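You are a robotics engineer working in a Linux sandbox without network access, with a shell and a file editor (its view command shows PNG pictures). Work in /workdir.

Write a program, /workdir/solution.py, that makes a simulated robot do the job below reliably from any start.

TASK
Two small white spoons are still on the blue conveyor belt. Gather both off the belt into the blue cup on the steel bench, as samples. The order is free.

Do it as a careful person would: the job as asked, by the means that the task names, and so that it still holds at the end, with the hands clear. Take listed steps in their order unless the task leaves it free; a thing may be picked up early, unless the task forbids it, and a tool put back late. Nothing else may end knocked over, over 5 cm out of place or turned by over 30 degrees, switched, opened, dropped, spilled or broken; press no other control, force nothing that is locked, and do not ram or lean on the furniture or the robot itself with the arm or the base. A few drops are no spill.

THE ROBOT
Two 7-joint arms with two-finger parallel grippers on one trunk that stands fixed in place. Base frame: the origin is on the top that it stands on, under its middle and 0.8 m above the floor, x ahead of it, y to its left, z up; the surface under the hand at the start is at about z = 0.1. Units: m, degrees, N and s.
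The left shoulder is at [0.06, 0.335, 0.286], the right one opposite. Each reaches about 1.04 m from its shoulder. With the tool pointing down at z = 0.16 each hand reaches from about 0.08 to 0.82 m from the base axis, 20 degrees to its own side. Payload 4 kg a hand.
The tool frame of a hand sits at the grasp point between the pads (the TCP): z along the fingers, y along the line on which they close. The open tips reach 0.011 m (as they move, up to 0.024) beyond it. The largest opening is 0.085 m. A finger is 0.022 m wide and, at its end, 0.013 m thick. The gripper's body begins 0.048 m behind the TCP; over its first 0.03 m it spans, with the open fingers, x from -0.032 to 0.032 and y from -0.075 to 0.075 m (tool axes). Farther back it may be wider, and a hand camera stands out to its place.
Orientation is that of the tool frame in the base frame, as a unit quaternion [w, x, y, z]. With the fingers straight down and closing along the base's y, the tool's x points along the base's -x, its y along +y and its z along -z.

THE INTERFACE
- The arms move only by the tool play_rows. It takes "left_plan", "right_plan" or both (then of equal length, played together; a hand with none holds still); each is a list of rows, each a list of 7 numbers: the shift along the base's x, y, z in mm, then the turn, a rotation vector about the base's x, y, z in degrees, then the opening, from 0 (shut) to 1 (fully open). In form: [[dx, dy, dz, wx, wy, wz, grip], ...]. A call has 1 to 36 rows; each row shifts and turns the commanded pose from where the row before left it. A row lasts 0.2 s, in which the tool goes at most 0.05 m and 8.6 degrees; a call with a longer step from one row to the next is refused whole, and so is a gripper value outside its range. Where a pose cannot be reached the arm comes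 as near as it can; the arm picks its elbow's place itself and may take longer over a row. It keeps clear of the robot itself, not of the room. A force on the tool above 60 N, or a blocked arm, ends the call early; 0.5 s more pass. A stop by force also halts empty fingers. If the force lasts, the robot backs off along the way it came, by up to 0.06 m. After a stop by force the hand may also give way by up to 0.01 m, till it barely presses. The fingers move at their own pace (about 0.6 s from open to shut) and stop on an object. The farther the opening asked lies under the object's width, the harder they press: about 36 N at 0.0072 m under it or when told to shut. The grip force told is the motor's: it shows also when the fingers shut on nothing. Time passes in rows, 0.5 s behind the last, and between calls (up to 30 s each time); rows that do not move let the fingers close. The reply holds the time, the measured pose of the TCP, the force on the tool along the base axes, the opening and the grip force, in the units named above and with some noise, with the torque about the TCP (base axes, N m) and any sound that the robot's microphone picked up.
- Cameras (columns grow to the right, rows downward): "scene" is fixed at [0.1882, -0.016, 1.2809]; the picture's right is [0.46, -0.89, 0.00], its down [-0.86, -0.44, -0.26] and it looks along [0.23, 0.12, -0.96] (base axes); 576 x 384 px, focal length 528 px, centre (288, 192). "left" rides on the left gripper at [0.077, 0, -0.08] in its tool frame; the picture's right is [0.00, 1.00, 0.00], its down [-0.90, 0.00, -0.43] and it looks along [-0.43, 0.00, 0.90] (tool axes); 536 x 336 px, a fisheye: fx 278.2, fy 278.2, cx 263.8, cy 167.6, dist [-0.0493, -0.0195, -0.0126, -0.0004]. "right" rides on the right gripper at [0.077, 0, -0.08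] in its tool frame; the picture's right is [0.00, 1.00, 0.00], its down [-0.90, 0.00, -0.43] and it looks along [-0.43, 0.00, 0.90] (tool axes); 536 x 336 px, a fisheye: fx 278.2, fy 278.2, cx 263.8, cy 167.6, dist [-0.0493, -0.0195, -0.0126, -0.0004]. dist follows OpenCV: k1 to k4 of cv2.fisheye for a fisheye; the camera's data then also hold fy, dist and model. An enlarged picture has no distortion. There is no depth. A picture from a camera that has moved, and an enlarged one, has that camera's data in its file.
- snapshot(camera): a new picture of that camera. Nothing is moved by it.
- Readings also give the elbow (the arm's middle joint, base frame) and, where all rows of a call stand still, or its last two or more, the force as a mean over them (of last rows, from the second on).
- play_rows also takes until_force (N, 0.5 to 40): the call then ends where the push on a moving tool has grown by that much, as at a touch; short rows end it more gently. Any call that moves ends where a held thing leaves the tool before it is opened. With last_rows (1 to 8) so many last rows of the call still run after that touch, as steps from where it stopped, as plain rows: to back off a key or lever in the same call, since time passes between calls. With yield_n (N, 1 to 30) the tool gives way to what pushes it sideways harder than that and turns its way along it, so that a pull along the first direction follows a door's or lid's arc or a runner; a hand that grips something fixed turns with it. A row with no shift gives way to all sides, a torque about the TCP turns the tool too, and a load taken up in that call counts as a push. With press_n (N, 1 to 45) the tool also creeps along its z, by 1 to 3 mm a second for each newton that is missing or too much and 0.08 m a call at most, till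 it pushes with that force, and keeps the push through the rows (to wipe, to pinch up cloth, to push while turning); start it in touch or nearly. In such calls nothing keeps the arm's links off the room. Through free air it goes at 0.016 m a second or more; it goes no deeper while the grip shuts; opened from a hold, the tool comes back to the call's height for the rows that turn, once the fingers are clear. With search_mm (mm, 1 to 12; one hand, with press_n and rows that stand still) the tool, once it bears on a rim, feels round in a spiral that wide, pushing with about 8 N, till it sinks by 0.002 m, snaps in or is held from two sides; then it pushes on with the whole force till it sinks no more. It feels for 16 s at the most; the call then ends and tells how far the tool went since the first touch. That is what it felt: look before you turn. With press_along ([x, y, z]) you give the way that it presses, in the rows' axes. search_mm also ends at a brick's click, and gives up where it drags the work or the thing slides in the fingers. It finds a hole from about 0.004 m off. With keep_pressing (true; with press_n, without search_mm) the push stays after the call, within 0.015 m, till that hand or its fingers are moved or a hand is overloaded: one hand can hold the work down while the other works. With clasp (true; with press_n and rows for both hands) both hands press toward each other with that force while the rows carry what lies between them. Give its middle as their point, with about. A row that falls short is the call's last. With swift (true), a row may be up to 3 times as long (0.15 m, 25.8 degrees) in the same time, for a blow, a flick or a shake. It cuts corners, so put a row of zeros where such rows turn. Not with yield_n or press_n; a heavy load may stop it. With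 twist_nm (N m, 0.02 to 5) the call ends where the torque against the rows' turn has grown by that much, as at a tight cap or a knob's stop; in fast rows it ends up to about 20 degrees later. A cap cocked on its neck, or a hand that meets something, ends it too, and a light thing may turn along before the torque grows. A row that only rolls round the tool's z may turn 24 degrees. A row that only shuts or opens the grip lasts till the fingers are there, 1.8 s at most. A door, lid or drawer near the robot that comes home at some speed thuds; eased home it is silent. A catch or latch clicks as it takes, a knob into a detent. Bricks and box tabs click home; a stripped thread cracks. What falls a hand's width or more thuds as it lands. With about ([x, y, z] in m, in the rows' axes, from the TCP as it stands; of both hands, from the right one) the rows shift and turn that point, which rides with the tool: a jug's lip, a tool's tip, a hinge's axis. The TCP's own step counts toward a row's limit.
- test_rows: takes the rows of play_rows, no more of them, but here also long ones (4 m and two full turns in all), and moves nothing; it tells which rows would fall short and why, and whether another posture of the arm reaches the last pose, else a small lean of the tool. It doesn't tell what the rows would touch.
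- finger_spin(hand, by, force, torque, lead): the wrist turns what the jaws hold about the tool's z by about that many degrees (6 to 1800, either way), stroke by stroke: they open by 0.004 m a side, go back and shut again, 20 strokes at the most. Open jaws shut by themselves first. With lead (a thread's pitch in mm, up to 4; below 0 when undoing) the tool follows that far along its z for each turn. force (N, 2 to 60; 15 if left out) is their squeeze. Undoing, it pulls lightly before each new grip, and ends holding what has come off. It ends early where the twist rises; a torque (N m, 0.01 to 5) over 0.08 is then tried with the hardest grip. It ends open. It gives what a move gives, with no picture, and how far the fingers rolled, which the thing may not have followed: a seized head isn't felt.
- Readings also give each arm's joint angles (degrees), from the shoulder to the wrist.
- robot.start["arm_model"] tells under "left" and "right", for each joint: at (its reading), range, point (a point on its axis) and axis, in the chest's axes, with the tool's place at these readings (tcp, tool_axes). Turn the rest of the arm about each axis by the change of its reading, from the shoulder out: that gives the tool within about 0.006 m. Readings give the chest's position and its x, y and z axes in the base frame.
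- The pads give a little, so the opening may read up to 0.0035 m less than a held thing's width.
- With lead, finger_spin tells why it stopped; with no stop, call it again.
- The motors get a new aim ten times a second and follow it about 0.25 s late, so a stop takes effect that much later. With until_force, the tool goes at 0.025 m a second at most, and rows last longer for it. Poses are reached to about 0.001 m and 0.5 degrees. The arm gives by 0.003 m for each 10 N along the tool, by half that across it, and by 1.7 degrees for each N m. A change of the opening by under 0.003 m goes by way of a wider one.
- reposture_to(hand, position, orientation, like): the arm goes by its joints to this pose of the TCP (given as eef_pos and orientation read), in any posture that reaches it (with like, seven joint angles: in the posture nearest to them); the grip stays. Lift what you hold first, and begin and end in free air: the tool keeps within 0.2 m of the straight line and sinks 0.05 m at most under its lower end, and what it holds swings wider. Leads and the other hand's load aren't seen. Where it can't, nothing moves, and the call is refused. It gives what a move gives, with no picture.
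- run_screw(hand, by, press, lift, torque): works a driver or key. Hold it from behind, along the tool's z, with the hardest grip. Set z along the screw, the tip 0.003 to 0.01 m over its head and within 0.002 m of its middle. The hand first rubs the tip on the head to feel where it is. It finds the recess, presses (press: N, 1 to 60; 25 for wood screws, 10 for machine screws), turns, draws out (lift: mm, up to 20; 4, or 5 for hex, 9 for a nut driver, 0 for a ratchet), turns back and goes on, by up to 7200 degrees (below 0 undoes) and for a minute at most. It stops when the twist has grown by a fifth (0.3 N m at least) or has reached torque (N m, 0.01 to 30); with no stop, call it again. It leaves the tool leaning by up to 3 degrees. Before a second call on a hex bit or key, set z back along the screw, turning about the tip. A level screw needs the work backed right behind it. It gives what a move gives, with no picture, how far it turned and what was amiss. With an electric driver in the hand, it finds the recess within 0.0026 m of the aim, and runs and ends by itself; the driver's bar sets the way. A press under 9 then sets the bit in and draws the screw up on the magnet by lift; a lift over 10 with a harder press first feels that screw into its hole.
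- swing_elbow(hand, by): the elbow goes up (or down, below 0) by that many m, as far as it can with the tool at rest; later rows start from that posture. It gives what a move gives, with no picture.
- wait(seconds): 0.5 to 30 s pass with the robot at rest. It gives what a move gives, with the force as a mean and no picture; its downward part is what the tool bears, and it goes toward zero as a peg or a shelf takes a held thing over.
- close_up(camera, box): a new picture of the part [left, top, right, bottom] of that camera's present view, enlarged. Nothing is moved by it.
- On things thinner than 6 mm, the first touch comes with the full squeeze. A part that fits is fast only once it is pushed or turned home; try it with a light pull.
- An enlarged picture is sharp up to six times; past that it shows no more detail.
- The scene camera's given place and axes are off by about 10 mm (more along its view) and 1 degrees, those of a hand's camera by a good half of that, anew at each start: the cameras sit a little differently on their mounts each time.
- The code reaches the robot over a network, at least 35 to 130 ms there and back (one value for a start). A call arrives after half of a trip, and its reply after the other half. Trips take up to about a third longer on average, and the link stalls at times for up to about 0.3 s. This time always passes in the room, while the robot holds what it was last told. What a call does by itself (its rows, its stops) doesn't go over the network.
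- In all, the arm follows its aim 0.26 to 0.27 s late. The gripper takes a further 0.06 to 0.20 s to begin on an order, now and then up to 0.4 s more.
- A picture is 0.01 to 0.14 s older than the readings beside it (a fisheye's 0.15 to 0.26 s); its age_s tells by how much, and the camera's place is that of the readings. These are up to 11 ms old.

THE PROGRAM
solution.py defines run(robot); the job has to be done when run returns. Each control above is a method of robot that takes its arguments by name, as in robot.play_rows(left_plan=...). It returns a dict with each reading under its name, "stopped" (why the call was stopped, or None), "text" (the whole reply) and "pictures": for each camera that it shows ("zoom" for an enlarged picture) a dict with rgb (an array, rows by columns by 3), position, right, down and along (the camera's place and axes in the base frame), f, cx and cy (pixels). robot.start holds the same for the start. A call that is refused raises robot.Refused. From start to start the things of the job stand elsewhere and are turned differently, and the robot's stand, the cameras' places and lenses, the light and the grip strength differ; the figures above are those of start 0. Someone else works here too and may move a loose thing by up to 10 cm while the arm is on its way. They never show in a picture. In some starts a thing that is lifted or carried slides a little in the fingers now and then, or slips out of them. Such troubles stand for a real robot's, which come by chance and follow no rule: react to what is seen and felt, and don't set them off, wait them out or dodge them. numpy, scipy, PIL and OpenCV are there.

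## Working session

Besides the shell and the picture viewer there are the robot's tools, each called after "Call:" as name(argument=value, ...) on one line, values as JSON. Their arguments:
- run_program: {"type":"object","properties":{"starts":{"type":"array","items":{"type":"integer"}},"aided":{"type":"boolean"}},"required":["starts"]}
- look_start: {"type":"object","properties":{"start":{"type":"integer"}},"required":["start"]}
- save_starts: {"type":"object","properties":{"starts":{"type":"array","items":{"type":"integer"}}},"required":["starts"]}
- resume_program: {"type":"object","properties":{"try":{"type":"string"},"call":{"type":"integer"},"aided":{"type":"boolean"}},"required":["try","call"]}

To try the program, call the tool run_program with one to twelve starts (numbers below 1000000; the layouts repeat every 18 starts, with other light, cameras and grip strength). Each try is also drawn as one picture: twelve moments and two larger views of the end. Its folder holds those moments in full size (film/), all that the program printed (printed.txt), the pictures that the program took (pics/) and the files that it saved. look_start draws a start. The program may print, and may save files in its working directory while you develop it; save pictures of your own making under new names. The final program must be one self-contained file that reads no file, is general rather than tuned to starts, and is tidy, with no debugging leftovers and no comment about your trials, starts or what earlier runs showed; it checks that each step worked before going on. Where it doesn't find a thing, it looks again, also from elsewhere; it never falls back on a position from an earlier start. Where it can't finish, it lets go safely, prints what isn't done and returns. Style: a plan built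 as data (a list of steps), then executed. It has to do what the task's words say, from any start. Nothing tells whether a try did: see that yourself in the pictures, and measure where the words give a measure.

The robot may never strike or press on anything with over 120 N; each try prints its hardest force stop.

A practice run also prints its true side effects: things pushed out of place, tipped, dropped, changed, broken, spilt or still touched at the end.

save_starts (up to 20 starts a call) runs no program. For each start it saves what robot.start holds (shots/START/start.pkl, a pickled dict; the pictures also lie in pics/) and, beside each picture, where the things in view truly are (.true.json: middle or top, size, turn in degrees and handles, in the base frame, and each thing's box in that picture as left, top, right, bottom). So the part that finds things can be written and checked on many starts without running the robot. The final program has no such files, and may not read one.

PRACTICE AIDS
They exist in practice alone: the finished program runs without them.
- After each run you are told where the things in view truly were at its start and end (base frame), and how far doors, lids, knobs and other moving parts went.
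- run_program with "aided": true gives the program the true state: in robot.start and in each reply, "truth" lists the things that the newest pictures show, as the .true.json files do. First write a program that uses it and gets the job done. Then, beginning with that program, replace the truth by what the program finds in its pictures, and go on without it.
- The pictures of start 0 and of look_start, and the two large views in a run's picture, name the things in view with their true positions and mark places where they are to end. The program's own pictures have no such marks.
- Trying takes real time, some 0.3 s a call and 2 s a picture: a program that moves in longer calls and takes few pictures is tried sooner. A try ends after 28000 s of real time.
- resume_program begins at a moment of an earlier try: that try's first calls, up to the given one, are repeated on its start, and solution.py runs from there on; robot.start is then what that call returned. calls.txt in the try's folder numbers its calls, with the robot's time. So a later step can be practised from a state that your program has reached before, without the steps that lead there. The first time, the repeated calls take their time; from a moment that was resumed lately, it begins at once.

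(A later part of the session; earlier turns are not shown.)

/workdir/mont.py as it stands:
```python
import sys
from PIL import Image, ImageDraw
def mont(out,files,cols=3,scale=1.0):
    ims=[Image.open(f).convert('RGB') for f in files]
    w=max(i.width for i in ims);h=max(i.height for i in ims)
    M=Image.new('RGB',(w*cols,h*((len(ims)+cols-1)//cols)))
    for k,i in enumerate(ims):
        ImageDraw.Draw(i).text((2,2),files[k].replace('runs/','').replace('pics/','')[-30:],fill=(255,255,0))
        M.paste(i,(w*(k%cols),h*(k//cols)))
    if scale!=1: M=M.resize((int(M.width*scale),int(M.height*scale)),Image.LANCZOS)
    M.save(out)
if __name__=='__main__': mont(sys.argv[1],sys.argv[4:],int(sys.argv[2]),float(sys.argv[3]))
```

```bash
cd /workdir; for d in $(ls -d runs/* | tail -2); do echo $d; grep -v "^move" $d/printed.txt | cut -c1-120; done;  python3 mont.py m.png 3 1 $d/pics/*zoom.png
```

```text
runs/007_start0
--- z 0 off -0.007 g 0 g0 0.7 turn 0 n 1 side 0 roll 0
   down 0.1222  0.4 0.0592 0.0 [ 0.4  6.9 19.2] 22.0 180
   shut 0.1267  7.9 0.038 35.9 [ 1.   6.7 21.8] 22.0 176
   lift 0.1419  -0.8 0.038 35.5 [ 0.7  7.  21.9] 22.0 176
   shake 0.1428  0.0 0.038 35.9 [ 0.9  7.1 21.8] 22.0 176
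   wait 0.1429  0.1 0.038 35.2 [ 1.1  7.  21.9] 22.0 176
   HELD
--- z 1 off -0.007 g 0 g0 0.7 turn 0 n 1 side 0 roll 0
   down 0.1237  1.3 0.0596 0.0 [ 0.7  6.9 20.7] 22.0 180
   shut 0.1263  2.7 0.0378 36.3 [ 0.9  7.7 22.4] 22.0 179
   lift 0.1449  0.8 0.0378 35.2 [ 0.1  7.1 22.9] 22.0 179
   shake 0.1439  -0.1 0.0378 35.9 [ 1.   7.1 22.9] 22.0 179
   wait 0.1441  -0.8 0.0378 35.6 [ 0.2  6.8 22.1] 22.0 179
   HELD
--- z 2 off -0.007 g 0 g0 0.7 turn 0 n 1 side 0 roll 0
   down 0.1255  -1.3 0.0593 0.0 [ 0.1  6.7 22.5] 22.0 180
   shut 0.1267  2.6 0.0376 35.6 [ 0.3  7.3 22.7] 22.0 179
   lift 0.1456  0.5 0.0376 35.6 [ 1.   7.4 22.6] 22.0 179
   shake 0.1491  0.8 0.0376 35.8 [ 0.9  7.2 23.1] 22.0 179
   wait 0.1491  0.0 0.0376 35.7 [ 0.2  6.7 23.1] 22.0 179
   HELD
--- z 3 off -0.007 g 0 g0 0.7 turn 0 n 1 side 0 roll 0
   down 0.1256  -0.3 0.0599 0.0 [ 0.5  7.2 22.6] 22.0 180
   shut 0.1264  2.6 0.0373 35.6 [ 0.9  7.2 23.4] 22.0 180
   lift 0.1457  0.4 0.0373 35.7 [ 0.5  6.9 23.7] 22.0 180
   shake 0.1464  -0.4 0.0373 35.9 [ 0.2  7.2 23.4] 22.0 180
   wait 0.1464  0.0 0.0373 35.2 [ 0.4  7.1 23.4] 22.0 180
   HELD
--- z 4 off -0.007 g 0 g0 0.7 turn 0 n 1 side 0 roll 0
   down 0.127  0.7 0.0595 0.1 [ 0.2  7.5 24. ] 22.0 180
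   shut 0.1272  0.7 0.0377 35.2 [-0.8  7.1 24.2] 22.0 180
   lift 0.147  0.2 0.0377 36.0 [-0.8  7.4 24. ] 22.0 180
   shake 0.1456  -0.9 0.0377 35.7 [-0.4  7.7 23.6] 22.0 180
   wait 0.1459  -0.7 0.0377 35.4 [-0.9  6.9 23.9] 22.0 180
   HELD
--- z 5 off -0.007 g 0 g0 0.7 turn 0 n 1 side 0 roll 0
   down 0.1282  0.6 0.0602 0.1 [ 0.4  7.6 25.2] 22.0 180
   shut 0.1272  0.2 0.0376 35.7 [ 0.7  6.8 23.2] 22.0 179
   lift 0.1467  0.3 0.0376 35.5 [ 0.1  7.1 22.7] 22.0 179
   shake 0.149  0.3 0.0376 35.3 [ 0.2  7.2 23. ] 22.0 180
   wait 0.1486  0.9 0.0376 35.9 [ 0.9  7.7 23.6] 22.0 180
   HELD
--- z 2 off -0.002 g 0 g0 0.7 turn 0 n 1 side 0 roll 0
   down 0.1239  -0.2 0.0595 0.0 [-0.5  1.4 20.9] 22.0 180
   shut 0.1264  3.4 0.0375 35.8 [ 0.4  7.1 22.5] 22.0 178
   lift 0.1434  0.5 0.0375 35.1 [ 0.5  7.5 22.4] 22.0 178
   shake 0.1442  0.3 0.0375 35.6 [ 0.2  6.7 22.2] 22.0 178
   wait 0.1443  -0.1 0.0375 35.7 [ 0.1  7.6 22.3] 22.0 178
   HELD
--- z 2 off -0.011 g 0 g0 0.7 turn 0 n 1 side 0 roll 0
   down 0.1252  -1.4 0.0599 0.0 [ 0.5 10.6 22.2] 22.0 180
   shut 0.1263  3.0 0.0376 36.4 [ 0.8  7.1 23.3] 21.0 180
   lift 0.1461  0.2 0.0376 35.9 [ 0.3  7.5 23.1] 21.0 180
   shake 0.1449  -0.1 0.0376 35.9 [ 0.7  6.7 22.9] 22.0 180
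   wait 0.1449  -0.1 0.0376 35.7 [ 0.5  7.6 22.9] 22.0 180
   HELD
--- z 2 off -0.007 g 0 g0 0.7 turn 8 n 1 side 0 roll 0
   down 0.1237  -1.1 0.0594 0.1 [-1.   7.3 20.7] 22.0 180
   shut 0.1258  3.1 0.0383 36.0 [-1.   6.7 21.8] 21.0 179
   lift 0.1441  0.1 0.0383 36.1 [-0.7  7.4 22.1] 21.0 179
   shake 0.1428  -0.8 0.0383 35.7 [-0.6  7.4 22.8] 21.0 179
   wait 0.1431  0.1 0.0383 35.9 [-1.3  6.9 22.1] 21.0 179
   HELD
--- z 2 off -0.007 g 0 g0 0.7 turn -15 n 1 side 0 roll 0
   down 0.1245  0.5 0.0593 0.1 [ 2.2  7.2 21.5] 21.0 180
   shut 0.1261  4.8 0.0379 35.6 [ 2.9  6.6 23.1] 21.0 179
   lift 0.1439  0.1 0.0379 35.8 [ 2.3  6.8 22.9] 21.0 179
   shake 0.1467  0.1 0.0379 35.5 [ 2.5  7.3 22.7] 21.0 179
   wait 0.1468  -0.2 0.0379 35.9 [ 2.7  7.2 22.8] 21.0 179
   HELD
--- z 2 off -0.007 g 0 g0 0.7 turn 0 n 1 side 0.005 roll 0
   down 0.1243  0.4 0.0598 0.1 [-5.6  6.9 21.3] 22.0 180
   shut 0.1262  3.6 0.0376 35.8 [-6.2  7.4 22.2] 22.0 179
   lift 0.1443  0.2 0.0376 36.1 [-5.6  7.6 22.3] 22.0 179
   shake 0.1438  -1.0 0.0376 35.5 [-6.2  7.1 22.8] 22.0 179
   wait 0.1441  0.1 0.0376 35.7 [-6.   7.  22.1] 22.0 179
   HELD
--- z 2 off -0.007 g 0 g0 0.7 turn 0 n 1 side -0.008 roll 0
   down 0.1251  -0.6 0.0595 0.0 [ 8.4  7.3 22.1] 22.0 180
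   shut 0.1264  2.1 0.0378 35.9 [ 8.7  7.7 22.5] 22.0 178
   lift 0.1461  0.3 0.0378 35.9 [ 7.8  7.5 23.1] 22.0 178
   shake 0.1447  -0.1 0.0378 35.7 [ 8.3  6.9 22.7] 22.0 178
   wait 0.1451  0.0 0.0378 35.6 [ 8.1  7.6 23.1] 22.0 178
   HELD
--- z 2 off -0.007 g 0 g0 0.7 turn 0 n 8 side 0 roll 0
   down 0.1253  -0.3 0.0597 0.0 [-0.7  8.  22.3] 22.0 180
   shut 0.1261  -0.1 0.0376 33.4 [-1.7  7.4 23.1] 22.0 180
   lift 0.1459  -0.1 0.0376 33.6 [-0.6  7.1 22.9] 22.0 179
   shake 0.145  0.0 0.0376 32.7 [-1.2  7.3 23. ] 22.0 180
   wait 0.1449  0.1 0.0376 33.3 [-1.1  7.1 22.9] 22.0 180
   HELD
--- z 2 off -0.007 g 0 g0 0.7 turn 0 n 1 side 0 roll 4
   down 0.1254  1.6 0.0596 0.1 [ 0.5  6.8 23. ] 22.0 180
   shut 0.1255  0.6 0.038 35.9 [ 0.5  6.9 22. ] 22.0 179
   lift 0.145  -0.4 0.038 36.4 [ 0.1  6.9 22.5] 22.0 179
   shake 0.1439  0.4 0.038 35.5 [ 0.3  7.1 22.4] 22.0 179
   wait 0.144  0.4 0.038 35.9 [-0.2  7.3 22.5] 22.0 179
   HELD
--- z 2 off -0.007 g 0 g0 0.7 turn 0 n 1 side 0 roll -4
   down 0.1248  -0.1 0.0594 0.0 [ 0.3  7.4 21.4] 21.0 180
   shut 0.1292  6.2 0.0 27.7 [  2.7 -13.7  27.2] 19.0 180
   lift 0.1443  -0.1 0.0 28.1 [  1.3 -12.8  42.3] 19.0 180
runs/007_start10
--- z 0 off -0.007 g 0 g0 0.7 turn 0 n 1 side 0 roll 0
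   down 0.1228  -0.6 0.0593 0.0 [ 0.6  7.6 19.8] 22.0 180
   shut 0.1267  5.7 0.0381 21.9 [ 1.7  7.1 20.8] 23.0 174
   lift 0.1431  0.5 0.0381 21.3 [ 1.   7.3 21.1] 23.0 173
   shake 0.1445  -0.2 0.0381 21.6 [ 1.1  6.8 20.5] 23.0 173
   wait 0.1445  -0.3 0.0381 21.7 [ 1.2  6.8 20.5] 23.0 173
   HELD
--- z 1 off -0.007 g 0 g0 0.7 turn 0 n 1 side 0 roll 0
   down 0.1241  0.0 0.0598 0.1 [-0.4  7.7 21.1] 22.0 180
   shut 0.127  5.0 0.0377 21.3 [-0.2  6.9 23.1] 22.0 178
   lift 0.144  0.6 0.0377 21.9 [-0.3  6.9 23. ] 22.0 178
   shake 0.1447  0.3 0.0377 21.8 [-0.8  7.7 22.7] 22.0 178
   wait 0.1446  0.3 0.0377 22.6 [-0.5  7.9 23.6] 22.0 178
   HELD
--- z 2 off -0.007 g 0 g0 0.7 turn 0 n 1 side 0 roll 0
   down 0.1244  -0.1 0.0596 0.0 [ 0.3  6.3 21.4] 22.0 180
   shut 0.1259  2.8 0.0379 20.8 [-0.4  7.4 23. ] 22.0 179
   lift 0.1453  0.2 0.0379 21.6 [-0.1  6.8 22.4] 22.0 179
   shake 0.1443  1.0 0.0379 21.6 [-0.1  7.1 22.3] 22.0 179
   wait 0.1443  0.2 0.0379 21.4 [ 0.2  7.2 22.3] 22.0 179
   HELD
--- z 3 off -0.007 g 0 g0 0.7 turn 0 n 1 side 0 roll 0
   down 0.126  -0.3 0.06 0.0 [-0.5  7.5 23. ] 22.0 180
   shut 0.1262  -0.5 0.0378 21.1 [-0.2  7.1 23.2] 22.0 180
   lift 0.1458  -0.3 0.0378 21.6 [ 0.   7.  22.8] 22.0 180
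   shake 0.1463  0.3 0.0378 22.1 [-0.3  7.2 23.3] 22.0 180
   wait 0.1463  0.2 0.0378 21.5 [-0.2  7.3 23.3] 22.0 180
   HELD
--- z 4 off -0.007 g 0 g0 0.7 turn 0 n 1 side 0 roll 0
   down 0.1259  0.0 0.0598 0.0 [ 0.1  6.1 22.9] 22.0 180
   shut 0.1262  0.3 0.0376 22.1 [ 0.7  7.4 23.3] 22.0 180
   lift 0.1463  -0.7 0.0376 22.2 [ 0.3  7.5 23.4] 22.0 180
   shake 0.1465  0.0 0.0376 22.2 [ 0.9  6.9 22.5] 22.0 180
   wait 0.1465  0.4 0.0376 21.8 [ 1.1  7.1 22.5] 22.0 180
   HELD
--- z 5 off -0.007 g 0 g0 0.7 turn 0 n 1 side 0 roll 0
   down 0.1278  0.1 0.0599 0.1 [-0.2  7.3 24.8] 22.0 180
   shut 0.128  0.6 0.0372 22.1 [-0.1  6.8 25. ] 22.0 179
   lift 0.148  -1.2 0.0372 21.4 [-0.3  7.1 24. ] 22.0 179
   shake 0.1478  0.7 0.0367 21.6 [-0.9  7.3 24.8] 22.0 179
   wait 0.1477  0.3 0.0367 21.7 [-0.6  7.3 24.7] 22.0 179
   HELD
--- z 2 off -0.002 g 0 g0 0.7 turn 0 n 1 side 0 roll 0
   down 0.1246  0.9 0.0597 0.1 [ 0.5  2.2 21.6] 22.0 180
   shut 0.126  4.9 0.0375 21.8 [ 1.   7.3 22. ] 22.0 179
   lift 0.1437  0.1 0.0375 22.4 [ 1.   7.7 22.7] 22.0 179
   shake 0.1446  -0.8 0.0375 22.1 [ 1.   7.1 22.6] 22.0 179
   wait 0.1446  0.4 0.0375 21.9 [ 0.4  6.7 22.6] 22.0 179
   HELD
--- z 2 off -0.011 g 0 g0 0.7 turn 0 n 1 side 0 roll 0
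   down 0.125  -0.2 0.0598 0.0 [ 0.1 11.1 22. ] 22.0 180
   shut 0.1258  2.2 0.0376 21.4 [ 0.7  7.6 22.8] 22.0 180
   lift 0.1451  0.3 0.0376 21.3 [ 0.5  7.2 23.1] 22.0 180
   shake 0.1473  -0.2 0.0376 21.9 [ 0.2  7.1 22.3] 22.0 180
   wait 0.1474  1.1 0.0376 21.9 [ 0.6  7.1 22.4] 22.0 180
   HELD
--- z 2 off -0.007 g 0 g0 0.7 turn 8 n 1 side 0 roll 0
   down 0.1252  -0.1 0.0602 0.0 [-0.5  6.1 22.2] 22.0 180
   shut 0.1258  1.6 0.0385 22.1 [-0.3  7.  22.8] 21.0 180
   lift 0.145  -0.4 0.0385 21.7 [ 0.1  7.3 23. ] 21.0 180
   shake 0.1447  -0.2 0.0385 20.8 [ 0.1  6.9 22.7] 22.0 180
   wait 0.1449  0.1 0.0385 21.0 [-0.7  7.2 22.9] 22.0 179
   HELD
--- z 2 off -0.007 g 0 g0 0.7 turn -15 n 1 side 0 roll 0
   down 0.1251  -0.3 0.0603 0.0 [ 1.8  7.  22.1] 22.0 180
   shut 0.1273  3.1 0.0381 21.9 [ 2.4  7.2 23.3] 22.0 179
   lift 0.145  0.4 0.0381 21.8 [ 2.7  7.2 23. ] 22.0 178
   shake 0.1467  -0.8 0.0381 22.1 [ 3.1  6.9 23.7] 22.0 178
   wait 0.1466  -0.5 0.0379 21.9 [ 3.1  6.9 23.6] 22.0 178
   HELD
--- z 2 off -0.007 g 0 g0 0.7 turn 0 n 1 side 0.005 roll 0
   down 0.1258  0.3 0.0591 0.0 [-5.2  7.  22.8] 23.0 180
   shut 0.1263  3.0 0.0375 21.9 [-5.4  7.  23.3] 23.0 180
   lift 0.1446  -0.7 0.0375 21.3 [-5.1  7.1 22.6] 23.0 180
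   shake 0.1445  1.5 0.0375 22.1 [-5.8  7.2 22.6] 23.0 180
   wait 0.1446  -0.5 0.0375 21.2 [-5.6  7.3 22.6] 23.0 180
   HELD
--- z 2 off -0.007 g 0 g0 0.7 turn 0 n 1 side -0.008 roll 0
   down 0.1258  -0.1 0.0599 0.0 [ 7.3  6.5 22.8] 23.0 180
   shut 0.1261  2.2 0.0377 21.6 [ 8.6  7.1 23.2] 23.0 180
   lift 0.1458  -0.3 0.0377 21.5 [ 8.5  7.7 22.9] 23.0 180
   shake 0.147  0.1 0.0377 21.9 [ 8.3  7.2 23.1] 23.0 180
   wait 0.1468  0.0 0.0377 21.5 [ 7.6  7.  22.8] 23.0 179
   HELD
--- z 2 off -0.007 g 0 g0 0.7 turn 0 n 8 side 0 roll 0
   down 0.1237  1.0 0.06 0.0 [ 0.3  7.4 20.7] 23.0 180
   shut 0.126  4.3 0.0377 21.1 [ 0.5  7.5 23. ] 23.0 180
   lift 0.1441  -0.2 0.0377 21.2 [ 0.8  7.  23.1] 23.0 180
   shake 0.1437  0.5 0.0377 20.4 [ 1.1  7.1 22.7] 23.0 180
   wait 0.1436  -0.6 0.0377 20.8 [ 1.2  7.  22.6] 23.0 179
   HELD
--- z 2 off -0.007 g 0 g0 0.7 turn 0 n 1 side 0 roll 4
   down 0.1249  0.0 0.0599 0.1 [ 0.3  7.  22.4] 23.0 180
   shut 0.1248  -0.4 0.0379 22.6 [ 0.4  7.1 22.4] 23.0 180
   lift 0.145  0.2 0.0379 22.2 [ 0.4  7.4 21.6] 23.0 180
   shake 0.1446  0.3 0.0379 21.7 [ 0.6  7.1 22.2] 23.0 180
   wait 0.1444  0.6 0.0379 21.3 [ 0.9  7.2 22. ] 23.0 180
   HELD
--- z 2 off -0.007 g 0 g0 0.7 turn 0 n 1 side 0 roll -4
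   down 0.1251  0.0 0.0602 0.0 [ 0.7  7.3 21.6] 23.0 180
   shut 0.1296  7.8 0.0003 12.1 [  1.3 -11.1  27.4] 24.0 180
   lift 0.1343 : the held thing left 0.4 0.0003 15.7 [  1.1 -10.8  32.2] 24.0 180
```

View /workdir/m.png

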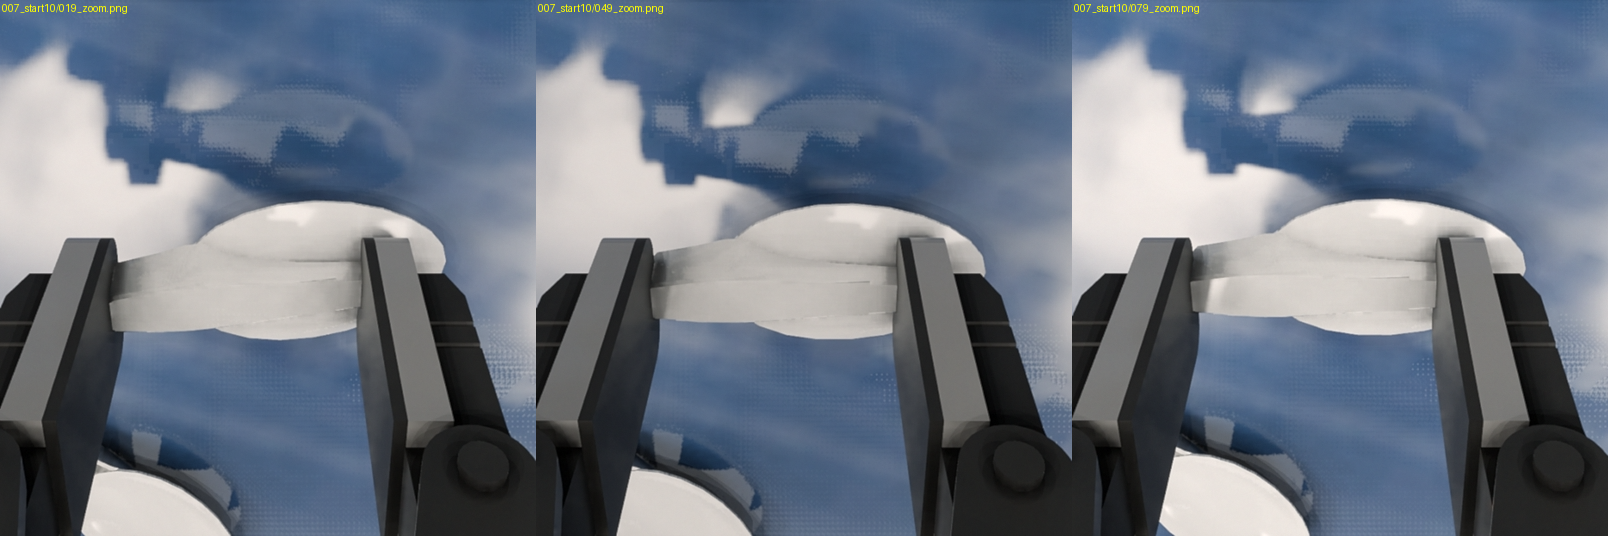

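```bash
cd /workdir; cat > aided1.py <<'E'
import numpy as np, pickle
from scipy.spatial.transform import Rotation as Rot
np.set_printoptions(precision=4,suppress=True,linewidth=200)
DOWN=np.diag([-1.,1,-1])
SH={'left':np.array([0.06,0.335]),'right':np.array([0.06,-0.335])}
def qm(q): return Rot.from_quat([q[1],q[2],q[3],q[0]]).as_matrix()
def wrap(a): return (a+180)%360-180
def ori(yaw,roll=0): return Rot.from_euler('ZX',[yaw,roll],degrees=True).as_matrix()@DOWN
def unit(a): return np.array([np.cos(np.radians(a)),np.sin(np.radians(a)),0])
def az(h,p): return np.degrees(np.arctan2(p[1]-SH[h][1],p[0]-SH[h][0]))
def things(r,n): return [t for t in r['truth'] if t['name']==n]
class Arm:
    def __init__(s,robot,h,log):
        s.r=robot;s.h=h;s.last=robot.start;s.p=np.array(s.last[h+'_eef_pos']);s.yaw=0.;s.roll=0.;s.g=1.;s.log=log
    def j7(s,p,yaw): return s.last[s.h+'_joint angles'][6]+yaw-s.yaw-(az(s.h,p)-az(s.h,s.p))
    def pick_yaw(s,p,yaws,want=60):
        c=[y+360*k for y in yaws for k in (-2,-1,0,1,2)]
        return min(c,key=lambda y:abs(s.j7(p,y)-want))
    def move(s,p,yaw=None,roll=0,g=None,step=0.04,**k):
        yaw=s.yaw if yaw is None else yaw; s.g=s.g if g is None else g; p=np.array(p,float)
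        n=int(max(1,np.ceil(np.linalg.norm(p-s.p)/step),np.ceil(np.hypot(yaw-s.yaw,roll-s.roll)/8)))
        Ms=[ori(s.yaw+(yaw-s.yaw)*i/n,s.roll+(roll-s.roll)*i/n) for i in range(n+1)]
        rows=[[*map(float,(p-s.p)/n*1000),*map(float,Rot.from_matrix(b@a.T).as_rotvec(degrees=True)),float(s.g)] for a,b in zip(Ms,Ms[1:])]
        s.p,s.roll=p,roll; y0=s.yaw; s.yaw=yaw
        while rows:
            s.last=s.r.play_rows(**{s.h+'_plan':rows[:36]},**k); rows=rows[36:]
            if s.last['stopped']:
                s.p=np.array(s.last[s.h+'_eef_pos']); M=qm(s.last[s.h+'_orientation'])@DOWN
                y=np.degrees(np.arctan2(M[1,0],M[0,0])); mid=(y0+yaw)/2; s.yaw=mid+wrap(y-mid); break
        r=s.last; e=np.array(r[s.h+'_eef_pos'])-p
        print(r['time_s'],s.h,p,round(yaw),'err',np.round(e*1000,1),r[s.h+'_joint angles'],r[s.h+'_elbow'],r[s.h+'_width'],r[s.h+'_gripper_force'],'STOP '+r['stopped'][:70] if r['stopped'] else '',[l for l in r['text'].split('\n') if not l.startswith(('left','right','chest','time','stopped'))])
        return r['stopped']
    def snap(s,tag,c='right'):
        r=s.r.snapshot(camera=c); s.log.append((tag,r,{k:v for k,v in s.last.items() if k!='pictures'})); return r
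    def zoom(s,tag,box):
        r=s.r.close_up(camera='right',box=box); s.log.append((tag,r,{k:v for k,v in s.last.items() if k!='pictures'})); return r
def run(robot):
    log=[('start',robot.start,None)]
    try: job(robot,log)
    finally: pickle.dump(log,open('log.pkl','wb'))
def job(robot,log):
    L=Arm(robot,'left',log); A=Arm(robot,'right',log)
    L.move([*L.p[:2],0.42]); p=np.array([*SH['left'],0.42])+0.38*unit(50); L.move(p,az('left',p)-az('left',L.p))
    A.snap('scene','scene'); A.snap('park','left')
    w=np.array(things(robot.start,'measuring wheel')[0]['centre']); mid=np.array([w[0]+0.25,w[1]-0.165,0])
    for dx,dy,t in ((0,-0.05,-20),(0.04,0.06,-80),(-0.05,0.02,-140)):
        cam=mid+[dx,dy,0.30]; yaw=A.pick_yaw(cam,[az('right',cam)+t]); A.move(cam+0.077*unit(yaw)*0.3,yaw); A.snap('survey')
    cup=np.array(things(robot.start,'sample cup')[0]['centre'])
    yaw=A.pick_yaw(cup,[az('right',cup)-60]); A.move([*cup[:2],0.28],yaw); A.snap('cupfar'); A.snap('scene','scene')
    for attempt in range(5):
        r=robot.wait(seconds=0.5)
        sp=[t for t in things(robot.start if attempt==0 else A.snap('scene','scene'),'plastic spoon') if np.hypot(*(np.array(t['centre'])-cup)[:2])>0.04]
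        print('TRUTH',[(t['centre'],t['yaw'],t['tilt']) for t in sp],cup)
        sp=[t for t in sp if abs(t['centre'][2]-0.103)<0.003]
        if not sp: break
        t=sp[0]
        def again(t,tag):
            c=min(things(A.snap(tag),'plastic spoon'),key=lambda u:np.linalg.norm(np.subtract(u['centre'],t['centre']))+(abs(u['tilt']-t['tilt'])>90))
            m=np.linalg.norm(np.subtract(c['centre'],t['centre']))>0.003
            if m: print('MOVED',tag,t['centre'],t['yaw'],c['centre'],c['yaw'])
            return c,m
        A.move([*A.p[:2],0.22])
        for k in range(3):
            c=np.array(t['centre']); down=t['tilt']>90
            yaw=A.pick_yaw(c,[t['yaw']+(90 if down else 0)+d for d in (0,180)])
            y2=A.pick_yaw(c,[yaw-90,yaw+90])
            A.move([*(c+0.06*unit(y2))[:2],0.20],y2,g=1); t,m=again(t,'nadir')
            if m: continue
            A.move([*(c+0.06*unit(yaw))[:2],0.19],yaw); t,m=again(t,'nadir'); A.zoom('zoom',[200,20,330,150])
            if m: continue
            b=c+(-0.007 if down else 0.005)*unit(t['yaw'])
            A.move([*b[:2],0.145],g=0.72 if down else 0.5); t,m=again(t,'hover')
            if not m: break
            A.move([*A.p[:2],0.2])
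        A.move([*b[:2],0.115],step=0.002,until_force=3); print('touch',A.p)
        roll=2.5*np.sign(np.cos(np.radians(t['yaw']-90-yaw))) if down else 0
        A.move(A.p+[0,0,0.007 if down else 0.0015],roll=roll); t,m=again(t,'down')
        A.move(A.p,roll=roll,g=0)
        if A.move(A.p+[0,0,0.03],step=0.01) or A.last['right_width']<0.01:
            print('LOST on lift'); A.snap('lost'); A.move(A.p+[0,0,0.05],g=1); continue
        A.snap('held')
        yaw=A.pick_yaw(cup,[-90] if cup[0]>0.3 else [az('right',cup)-60])
        lost=A.move([*A.p[:2],0.21]) or A.move([*cup[:2],0.21],yaw)
        for z in (0.21,0.13,0.095):
            if lost: break
            lost=A.move([*cup[:2],z],step=0.02,**({'until_force':4} if z<0.2 else {}))
            r=A.snap('cup'); c2=np.array(things(r,'sample cup')[0]['centre']); s=min(things(r,'plastic spoon'),key=lambda u:np.linalg.norm(u['centre']-A.p)); print('rel',np.round(1000*ori(A.yaw).T@(s['centre']-A.p)),s['tilt'],wrap(s['yaw']-A.yaw))
            if np.linalg.norm(c2-cup)>0.003: print('CUP MOVED',cup,c2); cup=c2; lost=lost or A.move([*cup[:2],z])
        if lost and A.last['right_width']<0.01:
            print('LOST in carry',A.p); A.snap('lost'); A.snap('lostscene','scene'); A.move([*A.p[:2],0.25],g=1); A.snap('lost'); continue
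        A.move([*cup[:2],0.07],step=0.004,until_force=3); A.snap('in')
        A.move(A.p,g=(A.last['right_width']+0.007)/0.085)
        A.move([*A.p[:2],0.16]); A.move([*(cup+0.06*unit(A.yaw))[:2],0.21]); A.snap('check')
E
cp aided1.py solution.py
```

```text
(no output)
```

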